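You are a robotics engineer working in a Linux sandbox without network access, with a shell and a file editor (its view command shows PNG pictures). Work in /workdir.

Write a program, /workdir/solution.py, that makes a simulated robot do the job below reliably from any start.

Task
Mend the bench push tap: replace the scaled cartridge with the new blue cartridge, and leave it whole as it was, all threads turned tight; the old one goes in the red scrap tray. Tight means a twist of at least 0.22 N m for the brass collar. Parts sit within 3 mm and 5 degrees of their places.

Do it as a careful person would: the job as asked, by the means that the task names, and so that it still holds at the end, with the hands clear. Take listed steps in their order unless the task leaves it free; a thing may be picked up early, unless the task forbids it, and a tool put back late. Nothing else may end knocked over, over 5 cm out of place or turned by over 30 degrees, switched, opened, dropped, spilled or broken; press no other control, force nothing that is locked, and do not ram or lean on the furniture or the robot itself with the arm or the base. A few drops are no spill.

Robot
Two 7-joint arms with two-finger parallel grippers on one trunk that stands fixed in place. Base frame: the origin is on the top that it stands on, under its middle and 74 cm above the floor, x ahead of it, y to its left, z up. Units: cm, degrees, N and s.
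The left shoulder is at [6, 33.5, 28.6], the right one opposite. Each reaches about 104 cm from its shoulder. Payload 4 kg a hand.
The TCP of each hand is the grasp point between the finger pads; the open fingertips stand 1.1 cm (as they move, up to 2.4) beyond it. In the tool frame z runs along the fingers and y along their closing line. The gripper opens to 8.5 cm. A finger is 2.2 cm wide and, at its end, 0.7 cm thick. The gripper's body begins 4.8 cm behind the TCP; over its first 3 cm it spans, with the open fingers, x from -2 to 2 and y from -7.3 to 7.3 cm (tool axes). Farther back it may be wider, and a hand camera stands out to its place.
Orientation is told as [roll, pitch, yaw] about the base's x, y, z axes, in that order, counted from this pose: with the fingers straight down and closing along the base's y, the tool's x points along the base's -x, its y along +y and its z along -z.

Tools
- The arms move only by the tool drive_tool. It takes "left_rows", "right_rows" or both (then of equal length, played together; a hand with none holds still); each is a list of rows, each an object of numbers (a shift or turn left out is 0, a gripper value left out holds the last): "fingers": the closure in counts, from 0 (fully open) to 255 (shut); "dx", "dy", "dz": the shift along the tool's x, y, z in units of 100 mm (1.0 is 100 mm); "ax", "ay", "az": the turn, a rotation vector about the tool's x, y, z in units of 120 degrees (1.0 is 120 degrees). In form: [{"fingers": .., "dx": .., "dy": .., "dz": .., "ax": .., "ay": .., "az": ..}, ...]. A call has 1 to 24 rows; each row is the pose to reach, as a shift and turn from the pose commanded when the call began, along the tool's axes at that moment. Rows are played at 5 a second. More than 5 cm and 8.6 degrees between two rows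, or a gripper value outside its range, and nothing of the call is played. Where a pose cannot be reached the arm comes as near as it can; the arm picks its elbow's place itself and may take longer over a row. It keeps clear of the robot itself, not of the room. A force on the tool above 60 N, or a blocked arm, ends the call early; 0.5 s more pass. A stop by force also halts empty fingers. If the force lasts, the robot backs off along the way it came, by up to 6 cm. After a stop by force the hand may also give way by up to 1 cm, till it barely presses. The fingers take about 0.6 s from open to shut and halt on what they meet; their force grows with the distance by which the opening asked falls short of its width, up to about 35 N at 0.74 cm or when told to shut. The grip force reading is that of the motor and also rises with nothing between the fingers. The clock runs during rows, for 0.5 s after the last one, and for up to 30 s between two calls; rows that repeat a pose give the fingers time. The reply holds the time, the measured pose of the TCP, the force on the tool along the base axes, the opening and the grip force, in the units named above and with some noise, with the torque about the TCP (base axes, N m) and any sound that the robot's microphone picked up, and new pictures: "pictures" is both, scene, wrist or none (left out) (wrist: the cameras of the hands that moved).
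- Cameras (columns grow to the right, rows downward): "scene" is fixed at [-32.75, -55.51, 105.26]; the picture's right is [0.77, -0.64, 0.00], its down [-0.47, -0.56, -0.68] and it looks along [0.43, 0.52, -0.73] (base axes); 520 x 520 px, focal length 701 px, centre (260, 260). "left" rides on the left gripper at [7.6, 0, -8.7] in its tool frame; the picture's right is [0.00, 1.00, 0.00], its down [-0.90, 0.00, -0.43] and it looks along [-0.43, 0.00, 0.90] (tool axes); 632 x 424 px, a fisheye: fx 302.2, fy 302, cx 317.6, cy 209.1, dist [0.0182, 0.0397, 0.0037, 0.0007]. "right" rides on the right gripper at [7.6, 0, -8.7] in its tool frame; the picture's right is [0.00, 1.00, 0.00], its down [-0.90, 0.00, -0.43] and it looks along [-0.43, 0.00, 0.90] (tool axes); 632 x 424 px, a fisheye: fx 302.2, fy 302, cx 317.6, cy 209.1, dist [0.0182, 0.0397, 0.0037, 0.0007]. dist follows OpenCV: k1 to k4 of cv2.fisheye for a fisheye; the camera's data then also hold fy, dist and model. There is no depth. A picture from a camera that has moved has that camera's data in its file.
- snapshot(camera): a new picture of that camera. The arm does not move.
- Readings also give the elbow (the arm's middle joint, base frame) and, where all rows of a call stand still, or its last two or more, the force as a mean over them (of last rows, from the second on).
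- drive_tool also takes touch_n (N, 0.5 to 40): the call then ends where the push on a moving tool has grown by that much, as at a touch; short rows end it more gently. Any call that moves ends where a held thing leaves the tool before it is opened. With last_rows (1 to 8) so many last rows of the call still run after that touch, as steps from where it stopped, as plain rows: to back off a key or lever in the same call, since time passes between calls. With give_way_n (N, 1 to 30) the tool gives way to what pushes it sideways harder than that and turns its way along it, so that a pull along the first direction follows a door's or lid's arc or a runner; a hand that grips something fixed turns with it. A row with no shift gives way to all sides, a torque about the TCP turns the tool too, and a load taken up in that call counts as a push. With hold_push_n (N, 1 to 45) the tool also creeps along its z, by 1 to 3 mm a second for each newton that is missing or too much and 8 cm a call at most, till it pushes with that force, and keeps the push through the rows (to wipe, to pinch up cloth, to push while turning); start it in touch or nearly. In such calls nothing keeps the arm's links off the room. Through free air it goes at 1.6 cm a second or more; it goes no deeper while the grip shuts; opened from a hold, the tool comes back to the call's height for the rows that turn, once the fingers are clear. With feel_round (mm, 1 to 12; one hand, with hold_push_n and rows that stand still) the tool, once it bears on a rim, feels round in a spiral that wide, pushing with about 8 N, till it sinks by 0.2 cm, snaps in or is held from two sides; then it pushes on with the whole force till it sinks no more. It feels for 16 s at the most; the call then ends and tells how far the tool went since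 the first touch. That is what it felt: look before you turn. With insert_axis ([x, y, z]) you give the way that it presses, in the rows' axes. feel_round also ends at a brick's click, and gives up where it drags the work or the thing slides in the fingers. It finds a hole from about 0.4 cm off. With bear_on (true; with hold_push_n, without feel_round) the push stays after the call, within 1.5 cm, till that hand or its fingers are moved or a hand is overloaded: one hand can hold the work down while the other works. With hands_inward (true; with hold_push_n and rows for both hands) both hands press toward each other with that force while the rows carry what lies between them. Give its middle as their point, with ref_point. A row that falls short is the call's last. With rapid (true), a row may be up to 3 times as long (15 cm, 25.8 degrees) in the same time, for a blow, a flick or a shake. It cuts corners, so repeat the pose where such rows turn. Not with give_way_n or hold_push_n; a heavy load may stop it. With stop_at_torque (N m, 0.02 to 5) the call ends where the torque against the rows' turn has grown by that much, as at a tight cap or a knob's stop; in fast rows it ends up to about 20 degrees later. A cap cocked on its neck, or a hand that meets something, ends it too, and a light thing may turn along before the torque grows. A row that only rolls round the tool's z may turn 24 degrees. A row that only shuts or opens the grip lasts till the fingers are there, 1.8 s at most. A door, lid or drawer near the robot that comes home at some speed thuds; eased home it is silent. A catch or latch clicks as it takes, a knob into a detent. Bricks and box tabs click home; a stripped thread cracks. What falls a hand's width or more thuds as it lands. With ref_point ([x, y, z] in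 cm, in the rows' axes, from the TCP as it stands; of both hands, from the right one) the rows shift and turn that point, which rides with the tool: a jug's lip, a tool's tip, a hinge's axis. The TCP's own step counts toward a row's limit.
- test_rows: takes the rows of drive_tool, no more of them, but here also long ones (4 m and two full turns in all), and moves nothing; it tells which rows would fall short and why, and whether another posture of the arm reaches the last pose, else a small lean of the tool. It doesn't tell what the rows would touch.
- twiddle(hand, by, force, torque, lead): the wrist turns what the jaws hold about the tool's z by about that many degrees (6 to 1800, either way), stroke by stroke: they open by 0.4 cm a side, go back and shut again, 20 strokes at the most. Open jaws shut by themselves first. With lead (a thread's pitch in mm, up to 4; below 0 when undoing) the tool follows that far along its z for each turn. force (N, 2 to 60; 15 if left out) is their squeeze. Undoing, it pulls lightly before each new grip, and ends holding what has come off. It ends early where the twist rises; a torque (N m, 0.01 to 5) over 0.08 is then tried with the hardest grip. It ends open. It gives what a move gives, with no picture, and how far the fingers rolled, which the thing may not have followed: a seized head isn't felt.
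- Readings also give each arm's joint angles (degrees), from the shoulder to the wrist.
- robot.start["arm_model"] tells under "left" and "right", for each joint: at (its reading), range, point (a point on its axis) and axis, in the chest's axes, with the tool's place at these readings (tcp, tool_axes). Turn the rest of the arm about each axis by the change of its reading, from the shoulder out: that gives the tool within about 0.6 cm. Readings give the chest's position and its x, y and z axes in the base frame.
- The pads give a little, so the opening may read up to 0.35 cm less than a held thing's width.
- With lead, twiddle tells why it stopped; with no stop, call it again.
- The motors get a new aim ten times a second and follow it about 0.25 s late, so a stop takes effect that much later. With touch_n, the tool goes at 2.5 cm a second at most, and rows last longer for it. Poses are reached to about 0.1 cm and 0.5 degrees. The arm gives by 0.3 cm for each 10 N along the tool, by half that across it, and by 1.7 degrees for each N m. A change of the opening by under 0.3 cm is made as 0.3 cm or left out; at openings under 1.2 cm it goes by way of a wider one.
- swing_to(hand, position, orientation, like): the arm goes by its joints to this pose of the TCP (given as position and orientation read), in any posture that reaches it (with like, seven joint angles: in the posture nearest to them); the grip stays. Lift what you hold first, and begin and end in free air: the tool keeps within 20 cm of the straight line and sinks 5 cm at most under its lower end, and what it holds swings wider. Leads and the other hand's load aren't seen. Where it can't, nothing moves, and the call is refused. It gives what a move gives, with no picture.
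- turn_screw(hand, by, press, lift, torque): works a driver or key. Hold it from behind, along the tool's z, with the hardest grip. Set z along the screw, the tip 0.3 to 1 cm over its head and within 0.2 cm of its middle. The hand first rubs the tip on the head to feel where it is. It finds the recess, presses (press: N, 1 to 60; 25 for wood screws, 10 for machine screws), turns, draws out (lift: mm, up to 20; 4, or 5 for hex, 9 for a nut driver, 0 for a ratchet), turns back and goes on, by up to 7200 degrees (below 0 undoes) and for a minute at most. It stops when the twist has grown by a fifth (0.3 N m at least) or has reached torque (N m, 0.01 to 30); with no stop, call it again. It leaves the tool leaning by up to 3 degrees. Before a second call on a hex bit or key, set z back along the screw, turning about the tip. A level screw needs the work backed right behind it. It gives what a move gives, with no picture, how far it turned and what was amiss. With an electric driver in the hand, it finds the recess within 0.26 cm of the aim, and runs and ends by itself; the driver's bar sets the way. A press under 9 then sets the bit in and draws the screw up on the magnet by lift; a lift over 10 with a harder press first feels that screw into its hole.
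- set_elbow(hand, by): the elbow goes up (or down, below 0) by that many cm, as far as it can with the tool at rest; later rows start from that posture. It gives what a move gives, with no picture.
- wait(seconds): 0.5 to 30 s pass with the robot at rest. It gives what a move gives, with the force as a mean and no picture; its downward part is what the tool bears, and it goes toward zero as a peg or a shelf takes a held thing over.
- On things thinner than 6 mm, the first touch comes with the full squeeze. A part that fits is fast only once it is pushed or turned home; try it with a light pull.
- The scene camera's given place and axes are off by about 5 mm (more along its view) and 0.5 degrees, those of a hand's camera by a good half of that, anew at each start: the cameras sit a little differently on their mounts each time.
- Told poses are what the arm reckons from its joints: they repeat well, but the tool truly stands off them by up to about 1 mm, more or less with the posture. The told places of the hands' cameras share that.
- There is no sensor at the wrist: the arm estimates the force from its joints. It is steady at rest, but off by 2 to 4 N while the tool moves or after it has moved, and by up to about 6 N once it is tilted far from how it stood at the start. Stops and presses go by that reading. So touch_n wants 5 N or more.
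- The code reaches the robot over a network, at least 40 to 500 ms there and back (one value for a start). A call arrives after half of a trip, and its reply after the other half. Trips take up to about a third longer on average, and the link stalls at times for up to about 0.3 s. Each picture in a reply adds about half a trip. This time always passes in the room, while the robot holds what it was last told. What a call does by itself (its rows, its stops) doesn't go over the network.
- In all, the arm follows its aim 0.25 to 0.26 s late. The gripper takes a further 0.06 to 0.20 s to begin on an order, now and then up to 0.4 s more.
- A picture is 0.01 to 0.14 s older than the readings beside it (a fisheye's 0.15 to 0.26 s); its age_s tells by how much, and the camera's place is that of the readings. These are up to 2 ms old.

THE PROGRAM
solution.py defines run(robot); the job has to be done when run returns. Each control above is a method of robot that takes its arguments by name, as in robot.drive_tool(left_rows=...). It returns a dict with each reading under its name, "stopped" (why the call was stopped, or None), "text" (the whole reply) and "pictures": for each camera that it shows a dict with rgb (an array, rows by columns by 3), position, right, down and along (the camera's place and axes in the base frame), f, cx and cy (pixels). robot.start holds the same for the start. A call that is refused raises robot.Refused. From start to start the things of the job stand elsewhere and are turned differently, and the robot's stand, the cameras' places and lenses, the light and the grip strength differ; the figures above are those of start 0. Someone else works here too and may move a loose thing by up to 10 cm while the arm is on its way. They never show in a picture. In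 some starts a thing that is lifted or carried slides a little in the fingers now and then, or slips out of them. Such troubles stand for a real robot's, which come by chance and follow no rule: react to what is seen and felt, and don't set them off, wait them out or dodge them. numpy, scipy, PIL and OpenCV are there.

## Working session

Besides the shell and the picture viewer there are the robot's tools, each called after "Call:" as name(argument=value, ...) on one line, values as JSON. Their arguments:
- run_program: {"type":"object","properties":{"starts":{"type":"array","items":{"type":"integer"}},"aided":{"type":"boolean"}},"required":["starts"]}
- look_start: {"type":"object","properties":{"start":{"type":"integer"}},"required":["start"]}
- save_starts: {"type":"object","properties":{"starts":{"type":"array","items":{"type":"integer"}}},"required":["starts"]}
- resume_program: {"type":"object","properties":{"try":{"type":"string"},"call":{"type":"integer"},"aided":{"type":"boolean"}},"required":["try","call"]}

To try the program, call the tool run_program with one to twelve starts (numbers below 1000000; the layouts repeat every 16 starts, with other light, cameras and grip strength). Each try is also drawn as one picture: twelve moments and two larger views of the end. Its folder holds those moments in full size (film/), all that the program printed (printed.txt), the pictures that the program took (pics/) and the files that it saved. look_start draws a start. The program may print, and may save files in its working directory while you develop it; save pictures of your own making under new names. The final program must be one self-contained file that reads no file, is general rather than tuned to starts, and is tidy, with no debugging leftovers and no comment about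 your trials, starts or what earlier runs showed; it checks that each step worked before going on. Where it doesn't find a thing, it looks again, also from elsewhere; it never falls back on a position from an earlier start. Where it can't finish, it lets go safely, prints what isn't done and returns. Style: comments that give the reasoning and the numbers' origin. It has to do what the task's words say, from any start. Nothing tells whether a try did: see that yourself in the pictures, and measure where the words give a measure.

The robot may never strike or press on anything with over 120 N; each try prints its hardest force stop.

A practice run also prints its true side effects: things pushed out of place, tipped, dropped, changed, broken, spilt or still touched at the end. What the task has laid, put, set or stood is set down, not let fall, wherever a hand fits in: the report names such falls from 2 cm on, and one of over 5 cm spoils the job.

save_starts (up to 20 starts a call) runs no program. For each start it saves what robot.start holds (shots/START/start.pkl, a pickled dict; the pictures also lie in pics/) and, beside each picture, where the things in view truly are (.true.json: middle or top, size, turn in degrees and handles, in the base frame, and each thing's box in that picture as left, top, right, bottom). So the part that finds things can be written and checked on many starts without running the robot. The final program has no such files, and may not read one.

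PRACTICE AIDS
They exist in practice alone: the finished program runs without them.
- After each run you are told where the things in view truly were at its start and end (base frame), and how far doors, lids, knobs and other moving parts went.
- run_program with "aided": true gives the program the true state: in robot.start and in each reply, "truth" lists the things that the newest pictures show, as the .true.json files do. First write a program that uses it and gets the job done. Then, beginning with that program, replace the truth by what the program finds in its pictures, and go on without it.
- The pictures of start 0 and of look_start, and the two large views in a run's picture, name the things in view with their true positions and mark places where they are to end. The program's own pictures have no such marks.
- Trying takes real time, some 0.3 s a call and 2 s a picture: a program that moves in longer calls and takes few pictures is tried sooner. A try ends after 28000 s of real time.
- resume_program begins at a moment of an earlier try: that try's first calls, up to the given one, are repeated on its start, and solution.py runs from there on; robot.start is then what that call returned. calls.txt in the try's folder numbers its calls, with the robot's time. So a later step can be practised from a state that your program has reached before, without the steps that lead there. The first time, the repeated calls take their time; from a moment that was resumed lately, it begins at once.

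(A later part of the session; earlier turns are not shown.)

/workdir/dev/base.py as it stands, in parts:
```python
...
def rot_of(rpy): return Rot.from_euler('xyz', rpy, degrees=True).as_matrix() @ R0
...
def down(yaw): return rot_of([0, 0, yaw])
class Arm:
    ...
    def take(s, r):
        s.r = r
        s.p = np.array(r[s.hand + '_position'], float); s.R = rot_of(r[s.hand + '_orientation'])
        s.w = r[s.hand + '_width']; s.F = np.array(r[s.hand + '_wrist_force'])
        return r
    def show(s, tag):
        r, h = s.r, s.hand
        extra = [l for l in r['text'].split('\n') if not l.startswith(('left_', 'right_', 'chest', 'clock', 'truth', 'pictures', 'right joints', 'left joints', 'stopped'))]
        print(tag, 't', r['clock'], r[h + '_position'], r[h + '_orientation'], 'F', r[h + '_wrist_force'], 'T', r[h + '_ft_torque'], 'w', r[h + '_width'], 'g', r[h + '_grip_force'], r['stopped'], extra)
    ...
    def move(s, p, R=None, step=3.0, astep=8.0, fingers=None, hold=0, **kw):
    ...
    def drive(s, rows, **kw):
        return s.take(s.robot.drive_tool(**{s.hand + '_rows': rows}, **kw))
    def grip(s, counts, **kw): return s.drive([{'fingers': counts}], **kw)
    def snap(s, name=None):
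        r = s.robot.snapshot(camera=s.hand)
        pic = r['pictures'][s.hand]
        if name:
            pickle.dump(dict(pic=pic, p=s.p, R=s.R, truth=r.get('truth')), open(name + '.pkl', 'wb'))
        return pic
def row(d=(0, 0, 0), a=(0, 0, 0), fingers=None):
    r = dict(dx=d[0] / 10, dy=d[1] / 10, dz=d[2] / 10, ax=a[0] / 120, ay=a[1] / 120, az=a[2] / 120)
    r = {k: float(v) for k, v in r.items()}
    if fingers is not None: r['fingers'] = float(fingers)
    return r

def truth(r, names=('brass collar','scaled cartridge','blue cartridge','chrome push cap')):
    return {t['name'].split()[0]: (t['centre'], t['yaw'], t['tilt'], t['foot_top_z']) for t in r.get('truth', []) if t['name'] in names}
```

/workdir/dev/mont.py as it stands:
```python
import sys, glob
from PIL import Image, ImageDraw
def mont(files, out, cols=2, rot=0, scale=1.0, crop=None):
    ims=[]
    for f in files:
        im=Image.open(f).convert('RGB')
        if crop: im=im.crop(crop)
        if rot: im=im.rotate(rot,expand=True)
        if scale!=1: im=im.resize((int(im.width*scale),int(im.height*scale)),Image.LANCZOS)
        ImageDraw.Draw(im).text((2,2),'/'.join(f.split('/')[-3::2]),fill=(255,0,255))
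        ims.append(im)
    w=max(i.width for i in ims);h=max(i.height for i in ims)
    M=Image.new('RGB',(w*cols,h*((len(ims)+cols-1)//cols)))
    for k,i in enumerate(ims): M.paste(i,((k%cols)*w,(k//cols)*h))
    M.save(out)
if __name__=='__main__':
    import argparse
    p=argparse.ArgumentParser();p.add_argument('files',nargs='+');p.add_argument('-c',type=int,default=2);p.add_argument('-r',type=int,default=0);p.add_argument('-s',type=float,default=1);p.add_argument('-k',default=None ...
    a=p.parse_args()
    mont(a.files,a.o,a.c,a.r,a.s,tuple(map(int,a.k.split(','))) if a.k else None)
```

View /workdir/pics/m.png

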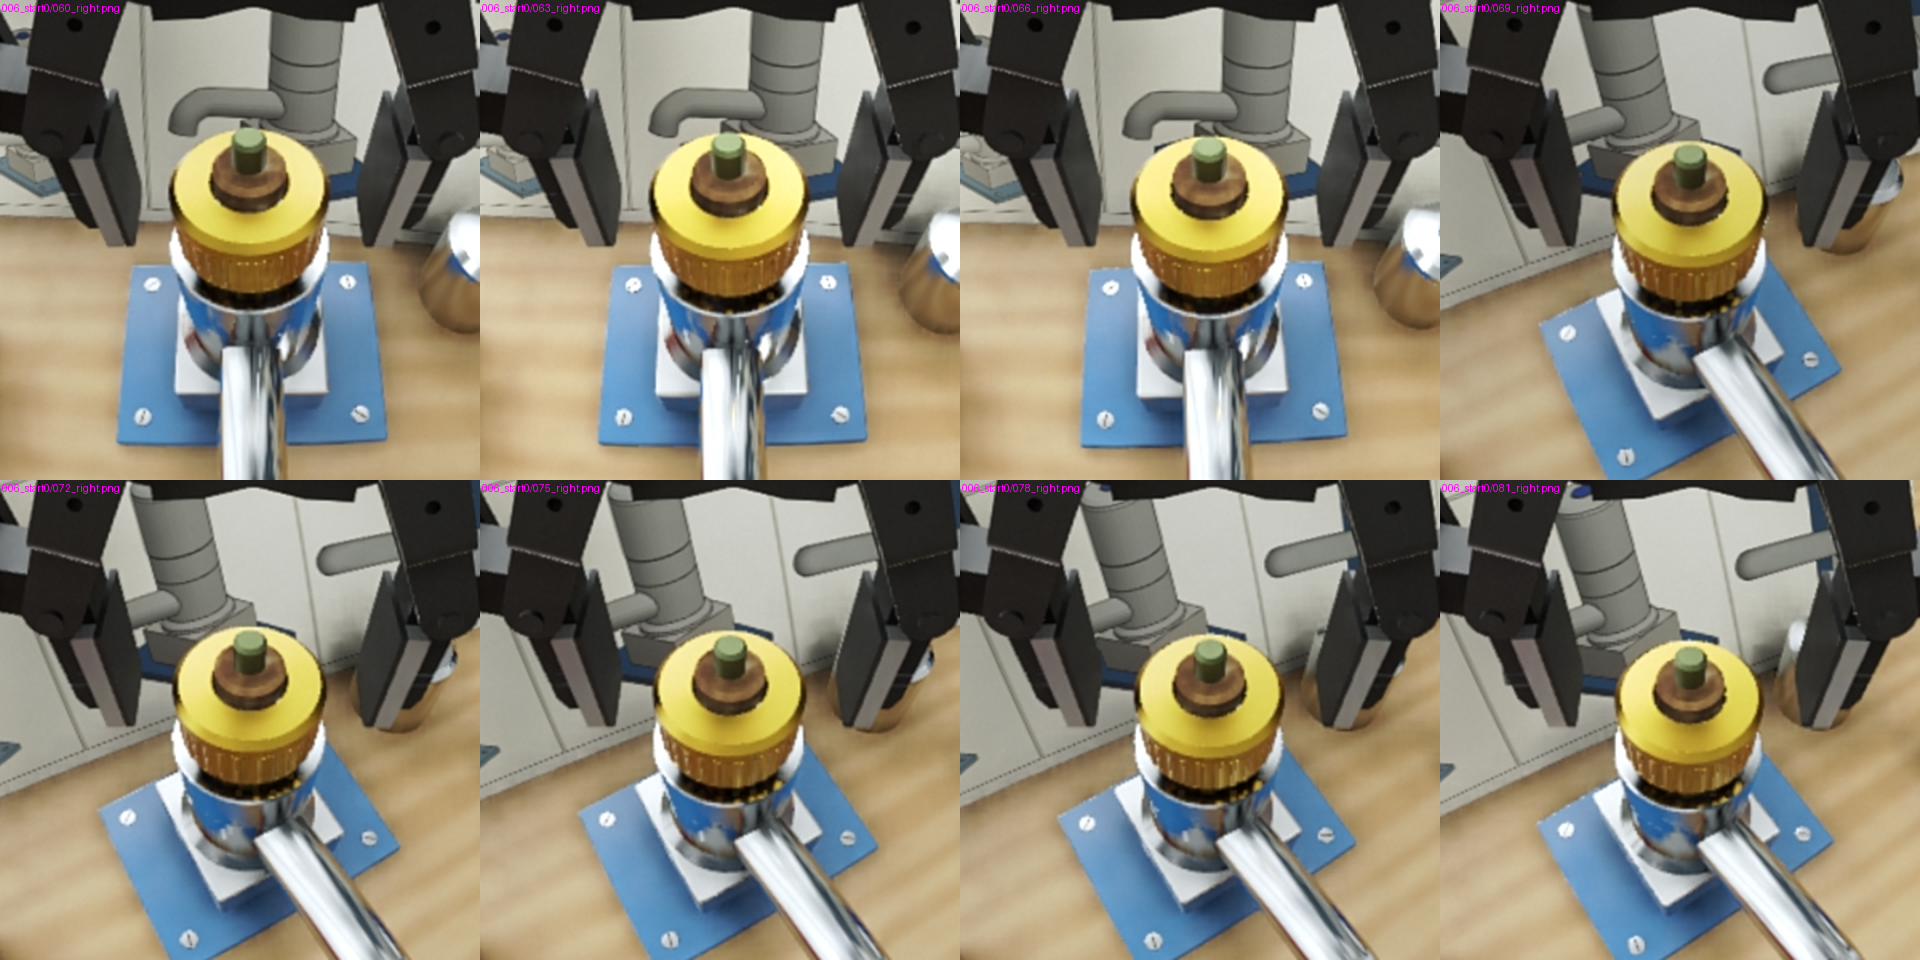

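```bash
cd /workdir; cat > dev/e5.py <<'EOF'
def run(robot):
    a = Arm(robot, 'right')
    def tr():
        r = robot.snapshot(camera='right'); print('     ', truth(r, ('brass collar','scaled cartridge')))
    z = 12.45
    a.move([19, -1, z], down(-90), astep=20); a.show('at')
    a.grip(255); a.show('grip'); tr()
    for k in range(2):
        a.drive([row([0, 0, -0.15 * 15 * j / 360], [0, 0, -15 * j]) for j in range(1, 7)], stop_at_torque=0.4); a.show('turn')
    tr()
    a.grip(100)
    a.move([19, -1, z + 0.075], down(-90), astep=20); a.show('at')
    a.grip(255); a.show('grip')
    for k in range(4):
        a.drive([row([0, 0, -0.15 * 15 * j / 360], [0, 0, -15 * j]) for j in range(1, 4)], stop_at_torque=0.4); a.show('turn'); tr()
    for k in range(6):
        a.drive([row([0, 0, -0.2])]*2); a.show('pull')
    tr()
EOF
cat dev/base.py dev/e5.py > solution.py
```

```text
(no output)
```

Call:
resume_program(try="005_start0", call=44, aided=true)

```text
start 0: the program ran to its end; ended at 181 s after 24 calls; force stops 0; side effects: pt collar is still touched; pt leaflet is still touched; picture: runs/007_start0/film.png
truly, at the start (base frame, cm): blue cartridge middle [13.8, -15.9, 3.2], turned -1.0 degrees; chrome push cap middle [19.0, -1.0, 12.1], turned -90.0 degrees; scrap top [15.0, 19.0, 0.4], turned -87.0 degrees; push tap leaflet middle [35.1, -3.4, 13.3], turned -96.0 degrees; red scrap tray middle [15.0, 19.0, 1.6], turned -87.0 degrees
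truly, at the end (base frame, cm): blue cartridge middle [13.8, -15.9, 3.2], turned -1.0 degrees; brass collar middle [19.5, -1.1, 13.5], turned -77.0 degrees; chrome push cap middle [20.6, -11.8, 2.6], turned -93.0 degrees; scaled cartridge middle [19.1, -1.0, 10.6], turned -90.0 degrees; scrap top [15.0, 19.0, 0.4], turned -87.0 degrees; push tap leaflet middle [33.6, -0.5, 13.4], turned -96.0 degrees; red scrap tray middle [15.0, 19.0, 1.6], turned -87.0 degrees; tank hood middle [18.5, -40.5, 1.7], turned -86.0 degrees
g 34.7 None ['right hand out of reach, approached as far as the arm can: row 1 (row 1: joint 6, 7 at its end (1 is at the shoulder); short by 0.1 cm and 14.0 degrees)', 'the right upper arm leant on something, up to 57 N', 'hardest press of base, trunk or arm so far: 81 N', 'stops so far: 3']
      {'brass': ([19.8, -1.0, 12.6], -78.0, 1, [11.6, 13.7]), 'scaled': ([19.1, -1.0, 10.6], -90.0, 3, [7.4, 13.9])}
turn t 174.7 [20.23, -1.48, 15.37] [-3.5, 2.0, 147.4] F [-1.8, -1.0, 1.7] T [0.12, -0.22, -0.2] w 3.92 g 34.7 None ['right hand out of reach, approached as far as the arm can: row 1 (row 1: joint 6, 7 at its end (1 is at the shoulder); short by 0.1 cm and 15.0 degrees)', 'the right upper arm leant on something, up to 57 N', 'hardest press of base, trunk or arm so far: 81 N', 'stops so far: 3']
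      {'brass': ([19.8, -1.0, 12.6], -78.0, 1, [11.5, 13.7]), 'scaled': ([19.1, -1.0, 10.6], -90.0, 3, [7.4, 13.9])}
pull t 175.8 [20.17, -1.53, 15.5] [-3.5, 2.1, 147.5] F [-1.4, -1.2, 1.1] T [0.08, -0.42, -0.16] w 3.92 g 34.6 None ['the right upper arm leant on something, up to 56 N', 'hardest press of base, trunk or arm so far: 81 N', 'stops so far: 3']
pull t 176.9 [20.15, -1.47, 15.66] [-3.4, 2.1, 147.5] F [-0.7, -1.3, -0.1] T [0.08, -0.34, -0.19] w 3.92 g 34.0 None ['the right upper arm leant on something, up to 52 N', 'hardest press of base, trunk or arm so far: 81 N', 'stops so far: 3']
pull t 177.9 [20.11, -1.46, 15.81] [-3.3, 2.0, 147.5] F [-1.7, -0.6, -0.3] T [-0.02, -0.55, -0.22] w 3.92 g 34.5 None ['the right upper arm leant on something, up to 48 N', 'hardest press of base, trunk or arm so far: 81 N', 'stops so far: 3']
pull t 178.9 [20.07, -1.47, 15.97] [-3.3, 2.0, 147.6] F [-0.3, -0.9, -0.6] T [-0.05, -0.28, -0.2] w 3.92 g 35.1 None ['the right upper arm leant on something, up to 44 N', 'hardest press of base, trunk or arm so far: 81 N', 'stops so far: 3']
pull t 179.9 [19.95, -1.53, 16.12] [-3.2, 1.9, 147.6] F [-0.4, -0.4, -1.3] T [-0.09, -0.3, -0.22] w 3.92 g 34.8 None ['the right upper arm leant on something, up to 41 N', 'hardest press of base, trunk or arm so far: 81 N', 'stops so far: 3']
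pull t 181.0 [19.93, -1.46, 16.27] [-3.1, 1.9, 147.6] F [-0.3, -0.2, -1.5] T [-0.06, -0.31, -0.21] w 3.92 g 34.9 None ['the right upper arm leant on something, up to 36 N', 'hardest press of base, trunk or arm so far: 81 N', 'stops so far: 3']
      {'brass': ([19.5, -1.1, 13.5], -77.0, 1, [12.4, 14.6]), 'scaled': ([19.1, -1.0, 10.6], -90.0, 2, [7.4, 13.8])}
```

```bash
cd /workdir; cat runs/007*/printed.txt
```

```text
at t 159.7 [18.94, -0.92, 12.49] [0.1, 0.1, -90.1] F [0.2, 0.1, 1.3] T [-0.28, -0.11, -0.17] w 6.07 g 0.1 None []
grip t 161.5 [18.98, -0.93, 12.45] [0.2, 0.0, -90.0] F [0.5, 0.4, 1.2] T [-0.32, -0.14, -0.12] w 4.03 g 34.2 None []
      {'brass': ([19.0, -1.0, 11.0], 90.0, 0, [10.0, 12.1]), 'scaled': ([19.0, -1.0, 10.6], -90.0, 0, [7.4, 13.7])}
turn t 163.6 [18.95, -0.97, 12.49] [0.1, 0.0, 0.3] F [-0.7, 0.7, 1.6] T [-0.36, -0.33, -0.03] w 4.03 g 34.5 None []
turn t 165.4 [19.02, -1.0, 12.53] [0.0, -0.2, 90.3] F [-2.5, 0.4, 1.3] T [-0.17, -0.32, -0.19] w 4.03 g 34.3 None []
      {'brass': ([19.0, -1.0, 11.1], -90.0, 0, [10.1, 12.2]), 'scaled': ([19.0, -1.0, 10.6], -90.0, 0, [7.4, 13.7])}
at t 168.8 [19.7, -0.76, 13.69] [-1.6, 0.7, 144.5] F [-1.1, -0.7, 1.2] T [-0.15, -0.11, -0.17] w 5.22 g 0.2 stopped in row 4 (right hand): the arm was blocked (upper arm on something outside); the commanded pose is now the measured one ['right hand out of reach, approached as far as the arm can: row 4 (row 4: joint 6, 7 at its end (1 is at the shoulder); short by 0.1 cm and 22.0 degrees)', 'the right upper arm leant on something, up to 84 N', 'hardest press of base, trunk or arm so far: 81 N', 'stops so far: 1']
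grip t 170.6 [19.52, -1.29, 13.84] [-0.9, 1.0, 144.9] F [-9.3, -15.1, 6.5] T [-0.69, 0.0, -0.05] w 3.92 g 34.6 None ['the right upper arm leant on something, up to 30 N', 'hardest press of base, trunk or arm so far: 81 N', 'stops so far: 1']
turn t 171.5 [19.66, -1.28, 14.48] [-1.6, 1.1, 146.1] F [-3.0, -1.9, 2.7] T [-0.13, 0.32, -0.28] w 3.92 g 34.6 stopped in row 1 (right hand): the arm was blocked (upper arm on something outside); the commanded pose is now the measured one ['right hand out of reach, approached as far as the arm can: row 1 (row 1: joint 6, 7 at its end (1 is at the shoulder); short by 0.2 cm and 12.0 degrees)', 'the right upper arm leant on something, up to 56 N', 'hardest press of base, trunk or arm so far: 81 N', 'stops so far: 2']
      {'brass': ([19.2, -0.9, 11.7], -79.0, 1, [10.6, 12.8]), 'scaled': ([19.1, -1.0, 10.6], -90.0, 1, [7.4, 13.8])}
turn t 172.6 [20.03, -1.3, 15.18] [-3.2, 1.7, 146.9] F [-1.9, -1.2, 0.8] T [-0.04, -0.35, -0.18] w 3.92 g 34.8 stopped in row 2 (right hand): the arm was blocked (upper arm on something outside); the commanded pose is now the measured one ['right hand out of reach, approached as far as the arm can: row 1 (row 1: joint 6, 7 at its end (1 is at the shoulder); short by 0.1 cm and 13.0 degrees)', 'the right upper arm leant on something, up to 62 N', 'hardest press of base, trunk or arm so far: 81 N', 'stops so far: 3']
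      {'brass': ([19.6, -0.9, 12.4], -78.0, 1, [11.4, 13.5]), 'scaled': ([19.0, -1.0, 10.6], -88.0, 1, [7.4, 13.7])}
turn t 173.6 [20.27, -1.45, 15.4] [-3.6, 1.6, 147.1] F [-3.6, -0.4, 1.7] T [-0.03, -0.11, -0.26] w 3.92 g 34.7 None ['right hand out of reach, approached as far as the arm can: row 1 (row 1: joint 6, 7 at its end (1 is at the shoulder); short by 0.1 cm and 14.0 degrees)', 'the right upper arm leant on something, up to 57 N', 'hardest press of base, trunk or arm so far: 81 N', 'stops so far: 3']
      {'brass': ([19.8, -1.0, 12.6], -78.0, 1, [11.6, 13.7]), 'scaled': ([19.1, -1.0, 10.6], -90.0, 3, [7.4, 13.9])}
turn t 174.7 [20.23, -1.48, 15.37] [-3.5, 2.0, 147.4] F [-1.8, -1.0, 1.7] T [0.12, -0.22, -0.2] w 3.92 g 34.7 None ['right hand out of reach, approached as far as the arm can: row 1 (row 1: joint 6, 7 at its end (1 is at the shoulder); short by 0.1 cm and 15.0 degrees)', 'the right upper arm leant on something, up to 57 N', 'hardest press of base, trunk or arm so far: 81 N', 'stops so far: 3']
      {'brass': ([19.8, -1.0, 12.6], -78.0, 1, [11.5, 13.7]), 'scaled': ([19.1, -1.0, 10.6], -90.0, 3, [7.4, 13.9])}
pull t 175.8 [20.17, -1.53, 15.5] [-3.5, 2.1, 147.5] F [-1.4, -1.2, 1.1] T [0.08, -0.42, -0.16] w 3.92 g 34.6 None ['the right upper arm leant on something, up to 56 N', 'hardest press of base, trunk or arm so far: 81 N', 'stops so far: 3']
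pull t 176.9 [20.15, -1.47, 15.66] [-3.4, 2.1, 147.5] F [-0.7, -1.3, -0.1] T [0.08, -0.34, -0.19] w 3.92 g 34.0 None ['the right upper arm leant on something, up to 52 N', 'hardest press of base, trunk or arm so far: 81 N', 'stops so far: 3']
pull t 177.9 [20.11, -1.46, 15.81] [-3.3, 2.0, 147.5] F [-1.7, -0.6, -0.3] T [-0.02, -0.55, -0.22] w 3.92 g 34.5 None ['the right upper arm leant on something, up to 48 N', 'hardest press of base, trunk or arm so far: 81 N', 'stops so far: 3']
pull t 178.9 [20.07, -1.47, 15.97] [-3.3, 2.0, 147.6] F [-0.3, -0.9, -0.6] T [-0.05, -0.28, -0.2] w 3.92 g 35.1 None ['the right upper arm leant on something, up to 44 N', 'hardest press of base, trunk or arm so far: 81 N', 'stops so far: 3']
pull t 179.9 [19.95, -1.53, 16.12] [-3.2, 1.9, 147.6] F [-0.4, -0.4, -1.3] T [-0.09, -0.3, -0.22] w 3.92 g 34.8 None ['the right upper arm leant on something, up to 41 N', 'hardest press of base, trunk or arm so far: 81 N', 'stops so far: 3']
pull t 181.0 [19.93, -1.46, 16.27] [-3.1, 1.9, 147.6] F [-0.3, -0.2, -1.5] T [-0.06, -0.31, -0.21] w 3.92 g 34.9 None ['the right upper arm leant on something, up to 36 N', 'hardest press of base, trunk or arm so far: 81 N', 'stops so far: 3']
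      {'brass': ([19.5, -1.1, 13.5], -77.0, 1, [12.4, 14.6]), 'scaled': ([19.1, -1.0, 10.6], -90.0, 2, [7.4, 13.8])}
```

```bash
cd /workdir; cat >> dev/base.py <<'EOF'
def turn(a, deg, rise=0.0, step=20, **kw):
    n = int(np.ceil(abs(deg) / step))
    return a.drive([row([0, 0, -rise * j / n], [0, 0, -deg * j / n]) for j in range(1, n + 1)], **kw)
def tr(robot, hand='right', names=('brass collar','scaled cartridge')):
    r = robot.snapshot(camera=hand); print('     ', truth(r, names))
EOF
cat > dev/e5.py <<'EOF'
def run(robot):
    a = Arm(robot, 'right')
    z = 12.45
    a.move([19, -1, z], down(-150), astep=20); a.show('at'); print(a.r['right_joint angles'], a.r['right_elbow'])
    a.grip(255); a.show('grip'); tr(robot)
    turn(a, 90, 0.0375, stop_at_torque=0.4); a.show('turn')
    for k in range(4):
        for j in range(2):
            a.drive([row([0, 0, -0.15])]*2); a.show('pull')
        tr(robot)
        a.drive([row([0, 0, 0.3])]*2); a.show('back')
        turn(a, 30, 0.0125, stop_at_torque=0.4); a.show('turn')
    print(a.r['right_joint angles'], a.r['right_elbow'])
    for k in range(4):
        a.drive([row([0, 0, -0.2])]*2); a.show('pull')
    tr(robot)
EOF
cat dev/base.py dev/e5.py > solution.py
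```

```text
(no output)
```

Call:
resume_program(try="005_start0", call=44, aided=true)

```text
start 0: the program ran to its end; ended at 186 s after 29 calls; force stops 0; side effects: pt collar is still touched; picture: runs/008_start0/film.png
truly, at the start (base frame, cm): blue cartridge middle [13.8, -15.9, 3.2], turned -1.0 degrees; chrome push cap middle [19.0, -1.0, 12.1], turned -90.0 degrees; scrap top [15.0, 19.0, 0.4], turned -87.0 degrees; push tap leaflet middle [35.1, -3.4, 13.3], turned -96.0 degrees; red scrap tray middle [15.0, 19.0, 1.6], turned -87.0 degrees
truly, at the end (base frame, cm): blue cartridge middle [13.8, -15.9, 3.2], turned -1.0 degrees; brass collar middle [19.0, -1.0, 11.9], turned -60.0 degrees; chrome push cap middle [22.0, -12.0, 2.6], turned -96.0 degrees; scaled cartridge middle [19.0, -1.0, 10.6], turned -90.0 degrees; scrap top [15.0, 19.0, 0.4], turned -87.0 degrees; push tap leaflet middle [35.1, -3.4, 13.3], turned -96.0 degrees; red scrap tray middle [15.0, 19.0, 1.6], turned -87.0 degrees; tank hood middle [18.5, -40.5, 1.7], turned -86.0 degrees
12.5] [0.1, 0.1, -29.9] F [-1.6, -2.4, 2.6] T [-0.1, -0.34, -0.16] w 4.03 g 34.3 None []
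pull t 169.4 [18.98, -0.98, 12.5] [0.1, 0.1, -30.0] F [-1.0, -1.2, -0.6] T [-0.13, -0.33, -0.16] w 4.03 g 34.4 None []
pull t 170.4 [18.98, -0.98, 12.5] [0.1, 0.1, -30.0] F [-0.8, -0.3, -7.0] T [-0.11, -0.35, -0.17] w 4.03 g 34.3 None []
      {'brass': ([19.0, -1.0, 11.1], -150.0, 0, [10.0, 12.2]), 'scaled': ([19.0, -1.0, 10.6], -90.0, 0, [7.4, 13.7])}
back t 171.7 [18.98, -0.98, 12.5] [0.1, 0.1, -30.0] F [-1.5, -2.3, 2.3] T [-0.12, -0.33, -0.15] w 4.03 g 34.6 None []
turn t 172.7 [18.98, -0.98, 12.51] [0.1, 0.1, 0.1] F [-1.3, -1.3, 1.5] T [-0.03, -0.43, -0.1] w 4.03 g 34.7 None []
pull t 173.7 [18.98, -0.98, 12.51] [0.1, 0.1, 0.0] F [-1.2, -0.4, -1.8] T [0.0, -0.44, -0.08] w 4.03 g 34.2 None []
pull t 174.8 [18.98, -0.98, 12.51] [0.1, 0.1, 0.0] F [-1.0, 0.9, -8.5] T [-0.01, -0.44, -0.08] w 4.03 g 34.6 None []
      {'brass': ([19.0, -1.0, 11.1], -120.0, 0, [10.1, 12.2]), 'scaled': ([19.0, -1.0, 10.6], -90.0, 0, [7.4, 13.7])}
back t 176.0 [18.98, -0.98, 12.51] [0.1, 0.1, 0.0] F [-1.6, -1.2, 1.2] T [-0.04, -0.4, -0.11] w 4.03 g 34.1 None []
turn t 177.0 [18.98, -0.98, 12.52] [0.1, 0.1, 29.9] F [-2.1, 0.9, 1.5] T [-0.32, -0.35, -0.31] w 4.03 g 34.7 None []
pull t 178.0 [18.98, -0.98, 12.52] [0.1, 0.1, 29.9] F [-1.6, 1.5, -1.6] T [-0.28, -0.35, -0.25] w 4.03 g 34.8 None []
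pull t 179.1 [18.98, -0.98, 12.53] [0.1, 0.1, 29.9] F [-1.6, 2.5, -8.0] T [-0.27, -0.4, -0.27] w 4.03 g 35.1 None []
      {'brass': ([19.0, -1.0, 11.1], -90.0, 0, [10.1, 12.2]), 'scaled': ([19.0, -1.0, 10.6], -90.0, 0, [7.4, 13.7])}
back t 180.3 [18.98, -0.98, 12.52] [0.1, 0.1, 29.9] F [-2.3, 0.6, 1.6] T [-0.31, -0.39, -0.25] w 4.03 g 34.4 None []
turn t 181.3 [18.99, -0.96, 12.53] [0.2, 0.1, 60.2] F [-0.5, -0.5, 2.3] T [-0.06, -0.16, -0.16] w 4.03 g 34.7 None []
[24.4, 35.8, -62.2, 119.0, 41.7, 50.7, 129.4] [28.39, -23.8, 63.0]
pull t 182.4 [18.99, -0.96, 12.69] [0.2, 0.0, 60.0] F [-0.1, 0.1, 2.4] T [-0.14, -0.13, -0.19] w 4.03 g 34.3 None []
pull t 183.4 [19.0, -0.97, 12.87] [0.2, 0.0, 60.0] F [0.3, -0.1, 1.4] T [-0.08, 0.01, -0.25] w 4.03 g 34.9 None []
pull t 184.4 [18.99, -0.96, 13.14] [0.2, 0.0, 60.0] F [0.1, -1.1, 0.0] T [0.06, -0.06, -0.27] w 4.03 g 34.5 None []
pull t 185.5 [19.01, -0.96, 13.32] [0.2, 0.0, 60.0] F [0.5, -0.6, -1.1] T [-0.02, -0.05, -0.26] w 4.03 g 35.5 None []
      {'brass': ([19.0, -1.0, 11.9], -60.0, 0, [10.8, 12.9]), 'scaled': ([19.0, -1.0, 10.6], -90.0, 0, [7.4, 13.7])}
```

```bash
cd /workdir; head -22 runs/008*/printed.txt
```

```text
at t 160.4 [18.95, -0.93, 12.49] [-0.1, 0.3, -150.2] F [-0.1, -0.5, 0.9] T [-0.22, -0.22, -0.14] w 6.07 g 0.1 None []
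[112.0, 30.1, 61.2, 122.3, -36.3, 47.9, 1.4] [-1.28, -12.59, 64.71]
grip t 162.1 [18.98, -0.98, 12.44] [0.1, 0.2, -149.8] F [-1.6, -0.8, 1.9] T [-0.23, -0.26, -0.06] w 4.03 g 34.3 None []
      {'brass': ([19.0, -1.0, 11.0], 90.0, 0, [10.0, 12.1]), 'scaled': ([19.0, -1.0, 10.6], -90.0, 0, [7.4, 13.7])}
turn t 164.1 [18.98, -0.97, 12.49] [0.2, 0.2, -59.6] F [-2.0, -0.3, 1.9] T [-0.18, -0.21, -0.18] w 4.03 g 34.6 None []
pull t 165.1 [18.98, -0.97, 12.49] [0.2, 0.2, -59.8] F [-1.3, -0.1, -1.4] T [-0.11, -0.24, -0.14] w 4.03 g 34.9 None []
pull t 166.1 [18.98, -0.97, 12.49] [0.2, 0.2, -59.8] F [-0.9, 1.0, -7.5] T [-0.1, -0.26, -0.16] w 4.03 g 34.9 None []
      {'brass': ([19.0, -1.0, 11.1], 180.0, 0, [10.0, 12.1]), 'scaled': ([19.0, -1.0, 10.6], -90.0, 0, [7.4, 13.7])}
back t 167.3 [18.98, -0.97, 12.49] [0.2, 0.2, -59.8] F [-1.6, -1.2, 1.6] T [-0.15, -0.22, -0.15] w 4.03 g 34.3 None []
turn t 168.4 [18.98, -0.98, 12.5] [0.1, 0.1, -29.9] F [-1.6, -2.4, 2.6] T [-0.1, -0.34, -0.16] w 4.03 g 34.3 None []
pull t 169.4 [18.98, -0.98, 12.5] [0.1, 0.1, -30.0] F [-1.0, -1.2, -0.6] T [-0.13, -0.33, -0.16] w 4.03 g 34.4 None []
pull t 170.4 [18.98, -0.98, 12.5] [0.1, 0.1, -30.0] F [-0.8, -0.3, -7.0] T [-0.11, -0.35, -0.17] w 4.03 g 34.3 None []
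      {'brass': ([19.0, -1.0, 11.1], -150.0, 0, [10.0, 12.2]), 'scaled': ([19.0, -1.0, 10.6], -90.0, 0, [7.4, 13.7])}
back t 171.7 [18.98, -0.98, 12.5] [0.1, 0.1, -30.0] F [-1.5, -2.3, 2.3] T [-0.12, -0.33, -0.15] w 4.03 g 34.6 None []
turn t 172.7 [18.98, -0.98, 12.51] [0.1, 0.1, 0.1] F [-1.3, -1.3, 1.5] T [-0.03, -0.43, -0.1] w 4.03 g 34.7 None []
pull t 173.7 [18.98, -0.98, 12.51] [0.1, 0.1, 0.0] F [-1.2, -0.4, -1.8] T [0.0, -0.44, -0.08] w 4.03 g 34.2 None []
pull t 174.8 [18.98, -0.98, 12.51] [0.1, 0.1, 0.0] F [-1.0, 0.9, -8.5] T [-0.01, -0.44, -0.08] w 4.03 g 34.6 None []
      {'brass': ([19.0, -1.0, 11.1], -120.0, 0, [10.1, 12.2]), 'scaled': ([19.0, -1.0, 10.6], -90.0, 0, [7.4, 13.7])}
back t 176.0 [18.98, -0.98, 12.51] [0.1, 0.1, 0.0] F [-1.6, -1.2, 1.2] T [-0.04, -0.4, -0.11] w 4.03 g 34.1 None []
turn t 177.0 [18.98, -0.98, 12.52] [0.1, 0.1, 29.9] F [-2.1, 0.9, 1.5] T [-0.32, -0.35, -0.31] w 4.03 g 34.7 None []
pull t 178.0 [18.98, -0.98, 12.52] [0.1, 0.1, 29.9] F [-1.6, 1.5, -1.6] T [-0.28, -0.35, -0.25] w 4.03 g 34.8 None []
pull t 179.1 [18.98, -0.98, 12.53] [0.1, 0.1, 29.9] F [-1.6, 2.5, -8.0] T [-0.27, -0.4, -0.27] w 4.03 g 35.1 None []
```

```bash
cd /workdir; cat > dev/e6.py <<'EOF'
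def run(robot):
    a = Arm(robot, 'right'); b = Arm(robot, 'left')
    a.move([19, -1, 18], down(60), step=1.5); a.show('up')
    a.move([19, -1, 18], down(0), astep=20); a.snap('collar_held')
    a.move([19, 9, 18], down(-30))
    a.move([21, 9.5, 5], down(-90));
    a.move([21, 9.5, 1.5], down(-90), step=0.5, touch_n=6); a.show('touch')
    a.grip(60); a.show('open'); a.snap('collar_down')
    a.move([21, 9.5, 10], down(-90)); a.snap('collar_down2')
    a.move([21, 9.5, 18], down(-90))
    a.move([19, -1, 18], down(0)); a.snap('old1')
    a.move([19, -1, 13.5], down(0)); a.snap('old2')
    a.grip(255); a.show('grip'); a.snap('old3')
    for j in range(8):
        a.drive([row([0, 0, -0.2])]*2); a.show('pull')
    tr(robot)
    a.move([19, -1, 22], down(0), step=1); a.show('up'); a.snap('old4'); tr(robot)
    # look at it from the left hand
    b.move([22, 22, 30], down(0))
    b.move([19, 14, 14], rot_of([-25, 0, 0]) @ Rot.from_euler('z', 0).as_matrix() if False else Rot.from_euler('z', -90, degrees=True).as_matrix() @ rot_of([0, -45, 0])); b.show('left'); b.snap('side1')
    for y in (-45, -90, -135):
        a.move([19, -1, 22], down(y), astep=20); b.take(a.r); b.snap('side%d' % -y)
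EOF
cat dev/base.py dev/e6.py > solution.py
```

```text
(no output)
```

Call:
resume_program(try="008_start0", call=73, aided=true)

```text
start 0: the program ran to its end; ended at 225 s after 38 calls; force stops 0; side effects: pt worn is still touched; picture: runs/009_start0/film.png
truly, at the start (base frame, cm): blue cartridge middle [13.8, -15.9, 3.2], turned -1.0 degrees; chrome push cap middle [19.0, -1.0, 12.1], turned -90.0 degrees; scrap top [15.0, 19.0, 0.4], turned -87.0 degrees; push tap leaflet middle [35.1, -3.4, 13.3], turned -96.0 degrees; red scrap tray middle [15.0, 19.0, 1.6], turned -87.0 degrees
truly, at the end (base frame, cm): blue cartridge middle [13.8, -15.9, 3.2], turned -1.0 degrees; brass collar middle [21.0, 9.5, 1.1], turned 144.0 degrees; chrome push cap middle [22.0, -12.0, 2.6], turned -96.0 degrees; scaled cartridge middle [19.0, -0.9, 19.1], turned 135.0 degrees; scrap top [15.0, 19.0, 0.4], turned -87.0 degrees; push tap leaflet middle [35.1, -3.4, 13.3], turned -96.0 degrees; red scrap tray middle [15.0, 19.0, 1.6], turned -87.0 degrees; tank hood middle [18.5, -40.5, 1.7], turned -86.0 degrees
up t 187.2 [18.94, -1.03, 18.04] [-0.2, 0.0, 60.0] F [0.5, -0.6, 2.1] T [-0.08, 0.0, -0.07] w 4.03 g 34.9 None []
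touch t 194.8 [20.96, 9.47, 2.53] [-0.4, 0.2, -89.9] F [-1.6, -0.9, 4.0] T [-0.08, -0.39, -0.02] w 4.03 g 33.7 stopped in row 8 (right hand): the force on the tool changed by as much as was asked; the commanded pose now lies on the row's line, as far along as the tool got []
open t 195.8 [20.96, 9.48, 2.52] [-0.4, 0.2, -89.9] F [-1.8, 0.0, 3.5] T [-0.1, -0.41, -0.01] w 6.55 g 0.0 None []
grip t 204.7 [19.01, -0.99, 13.54] [0.0, -0.2, 0.1] F [-0.2, -0.6, 5.1] T [-0.2, -0.16, -0.17] w 1.81 g 34.8 None []
pull t 205.9 [18.98, -1.0, 13.63] [0.1, -0.2, 0.1] F [0.3, 0.6, 1.8] T [-0.18, -0.11, -0.19] w 1.81 g 34.7 None []
pull t 207.0 [18.99, -0.98, 13.86] [0.2, -0.2, 0.1] F [0.5, 0.6, 1.0] T [-0.19, -0.05, -0.29] w 1.81 g 34.9 None []
pull t 208.0 [19.0, -0.99, 14.08] [0.2, -0.2, 0.1] F [-1.0, -1.0, 0.8] T [0.09, -0.2, -0.28] w 1.81 g 34.9 None []
pull t 209.0 [19.02, -0.98, 14.27] [0.1, -0.2, 0.1] F [-0.5, 0.7, 0.9] T [-0.21, -0.28, -0.28] w 1.81 g 35.3 None []
pull t 210.1 [18.99, -0.98, 14.44] [0.1, -0.2, 0.1] F [-0.6, 0.0, 0.7] T [-0.12, -0.32, -0.29] w 1.81 g 34.5 None []
pull t 211.1 [18.97, -0.98, 14.72] [0.2, -0.2, 0.1] F [-1.1, 0.6, -0.7] T [-0.19, -0.4, -0.34] w 1.81 g 34.8 None []
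pull t 212.1 [18.99, -0.96, 14.88] [0.2, -0.2, 0.1] F [-1.6, 0.1, 0.2] T [-0.2, -0.46, -0.34] w 1.81 g 35.0 None []
pull t 213.2 [18.99, -0.97, 15.07] [0.1, -0.2, 0.1] F [-1.6, -1.0, 0.1] T [0.01, -0.47, -0.32] w 1.81 g 34.7 None []
      {'brass': ([21.0, 9.5, 1.1], 144.0, 0, [0.0, 2.1]), 'scaled': ([19.0, -1.0, 12.1], -90.0, 0, [8.9, 15.3])}
up t 215.4 [18.98, -0.96, 22.02] [-0.1, 0.0, 0.1] F [-1.1, 1.3, 1.6] T [-0.41, -0.12, -0.07] w 1.81 g 35.1 None []
      {'brass': ([21.0, 9.5, 1.1], 144.0, 0, [0.0, 2.1]), 'scaled': ([19.0, -1.0, 19.0], -90.0, 0, [15.9, 22.2])}
left t 220.0 [20.59, 18.18, 22.51] [-10.1, -20.6, -38.9] F [-0.6, -0.7, 0.3] T [-0.07, -0.02, 0.06] w 8.51 g 0.0 None ['left hand out of reach, approached as far as the arm can: row 7 (row 7: joint 4, 7 at its end (1 is at the shoulder); short by 1.2 cm and 7.0 degrees)']
```

```bash
cd /workdir; head -8 runs/009*/printed.txt;  python3 dev/mont.py $(ls runs/009_start0/pics/*_{right,left}.png | grep -v 000_ | tail -n 15) -r 180 -c 3 -s 1.0
```

```text
up t 187.2 [18.94, -1.03, 18.04] [-0.2, 0.0, 60.0] F [0.5, -0.6, 2.1] T [-0.08, 0.0, -0.07] w 4.03 g 34.9 None []
touch t 194.8 [20.96, 9.47, 2.53] [-0.4, 0.2, -89.9] F [-1.6, -0.9, 4.0] T [-0.08, -0.39, -0.02] w 4.03 g 33.7 stopped in row 8 (right hand): the force on the tool changed by as much as was asked; the commanded pose now lies on the row's line, as far along as the tool got []
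open t 195.8 [20.96, 9.48, 2.52] [-0.4, 0.2, -89.9] F [-1.8, 0.0, 3.5] T [-0.1, -0.41, -0.01] w 6.55 g 0.0 None []
grip t 204.7 [19.01, -0.99, 13.54] [0.0, -0.2, 0.1] F [-0.2, -0.6, 5.1] T [-0.2, -0.16, -0.17] w 1.81 g 34.8 None []
pull t 205.9 [18.98, -1.0, 13.63] [0.1, -0.2, 0.1] F [0.3, 0.6, 1.8] T [-0.18, -0.11, -0.19] w 1.81 g 34.7 None []
pull t 207.0 [18.99, -0.98, 13.86] [0.2, -0.2, 0.1] F [0.5, 0.6, 1.0] T [-0.19, -0.05, -0.29] w 1.81 g 34.9 None []
pull t 208.0 [19.0, -0.99, 14.08] [0.2, -0.2, 0.1] F [-1.0, -1.0, 0.8] T [0.09, -0.2, -0.28] w 1.81 g 34.9 None []
pull t 209.0 [19.02, -0.98, 14.27] [0.1, -0.2, 0.1] F [-0.5, 0.7, 0.9] T [-0.21, -0.28, -0.28] w 1.81 g 35.3 None []
```

View /workdir/pics/m.png

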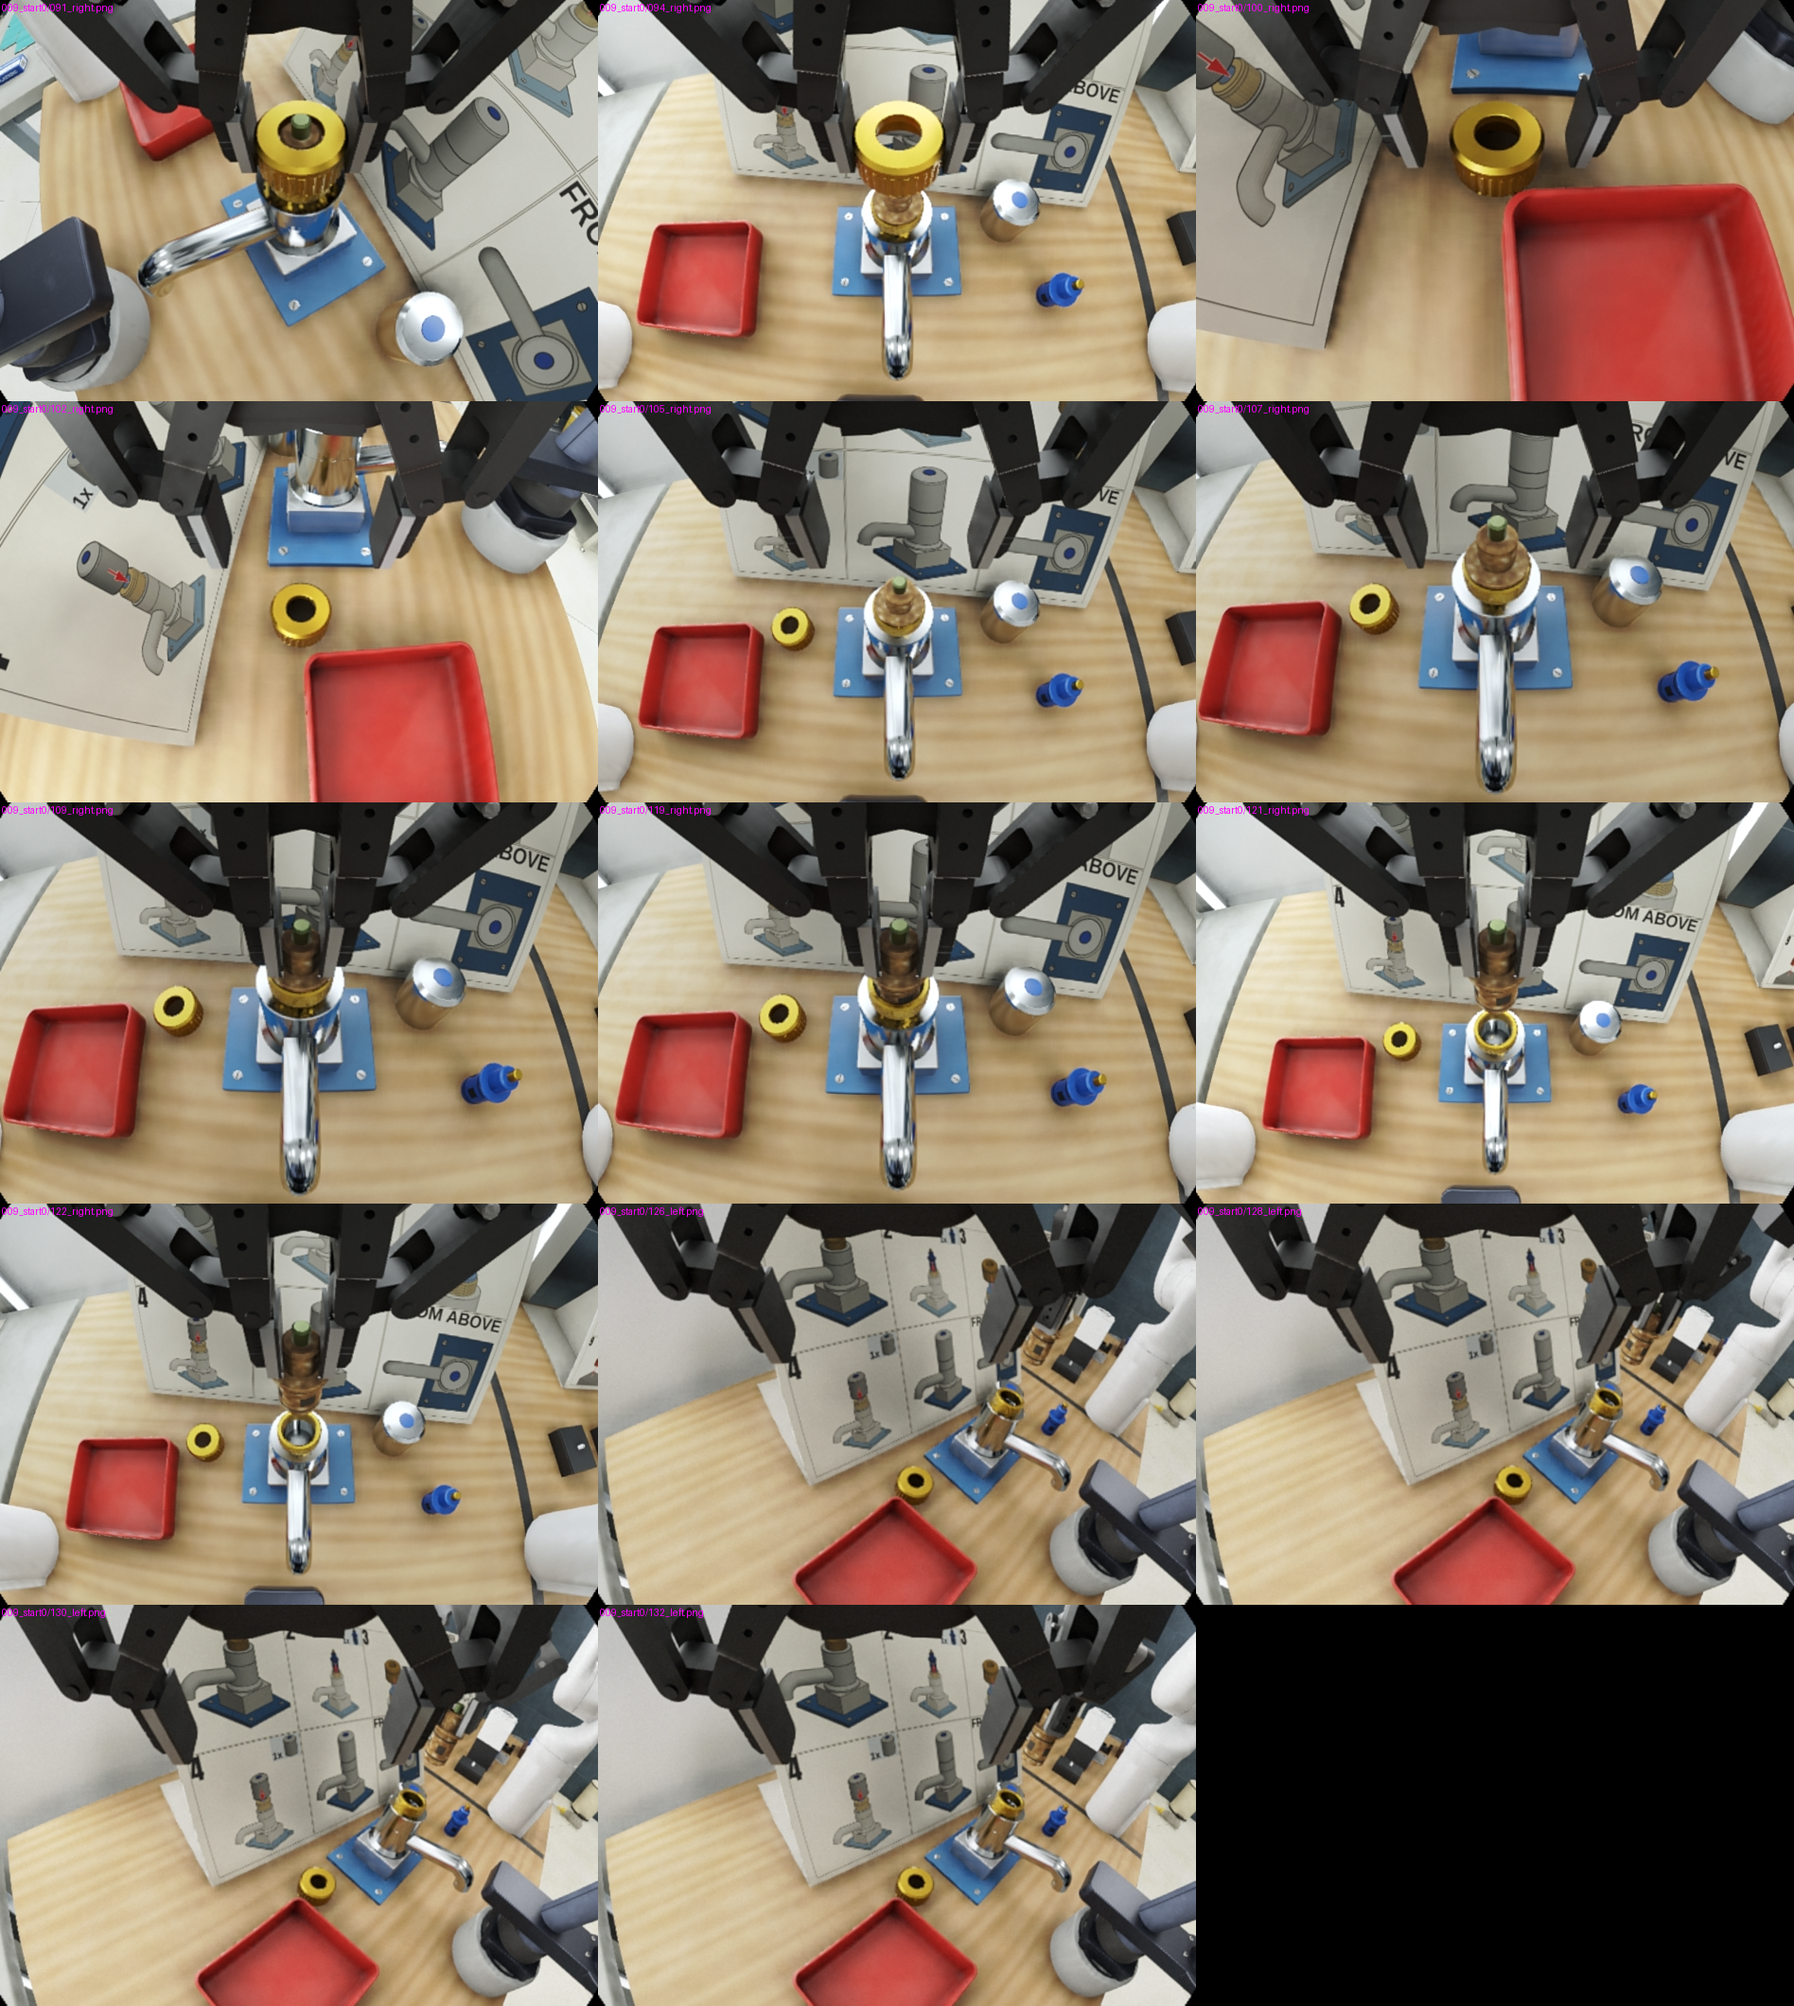

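```bash
cd /workdir; python3 - <<'EOF'
from PIL import Image
P='runs/009_start0/pics/'
L=[(P+'121_right.png',(266,130,366,330)),(P+'107_right.png',(266,160,366,320)),(P+'130_left.png',(120,180,230,330)),(P+'126_left.png',(120,180,230,330)),('runs/004_start0/pics/028_right.png',(100,0,260,130))]
M=Image.new('RGB',(2000,700));x=0
for f,c in L:
    im=Image.open(f).crop(c).rotate(180); s=min(700/im.height,480/im.width); im=im.resize((int(im.width*s),int(im.height*s)),Image.BICUBIC); M.paste(im,(x,0)); x+=im.width
M.crop((0,0,min(x,2000),700)).save('pics/m.png')
EOF
```

```text
(no output)
```

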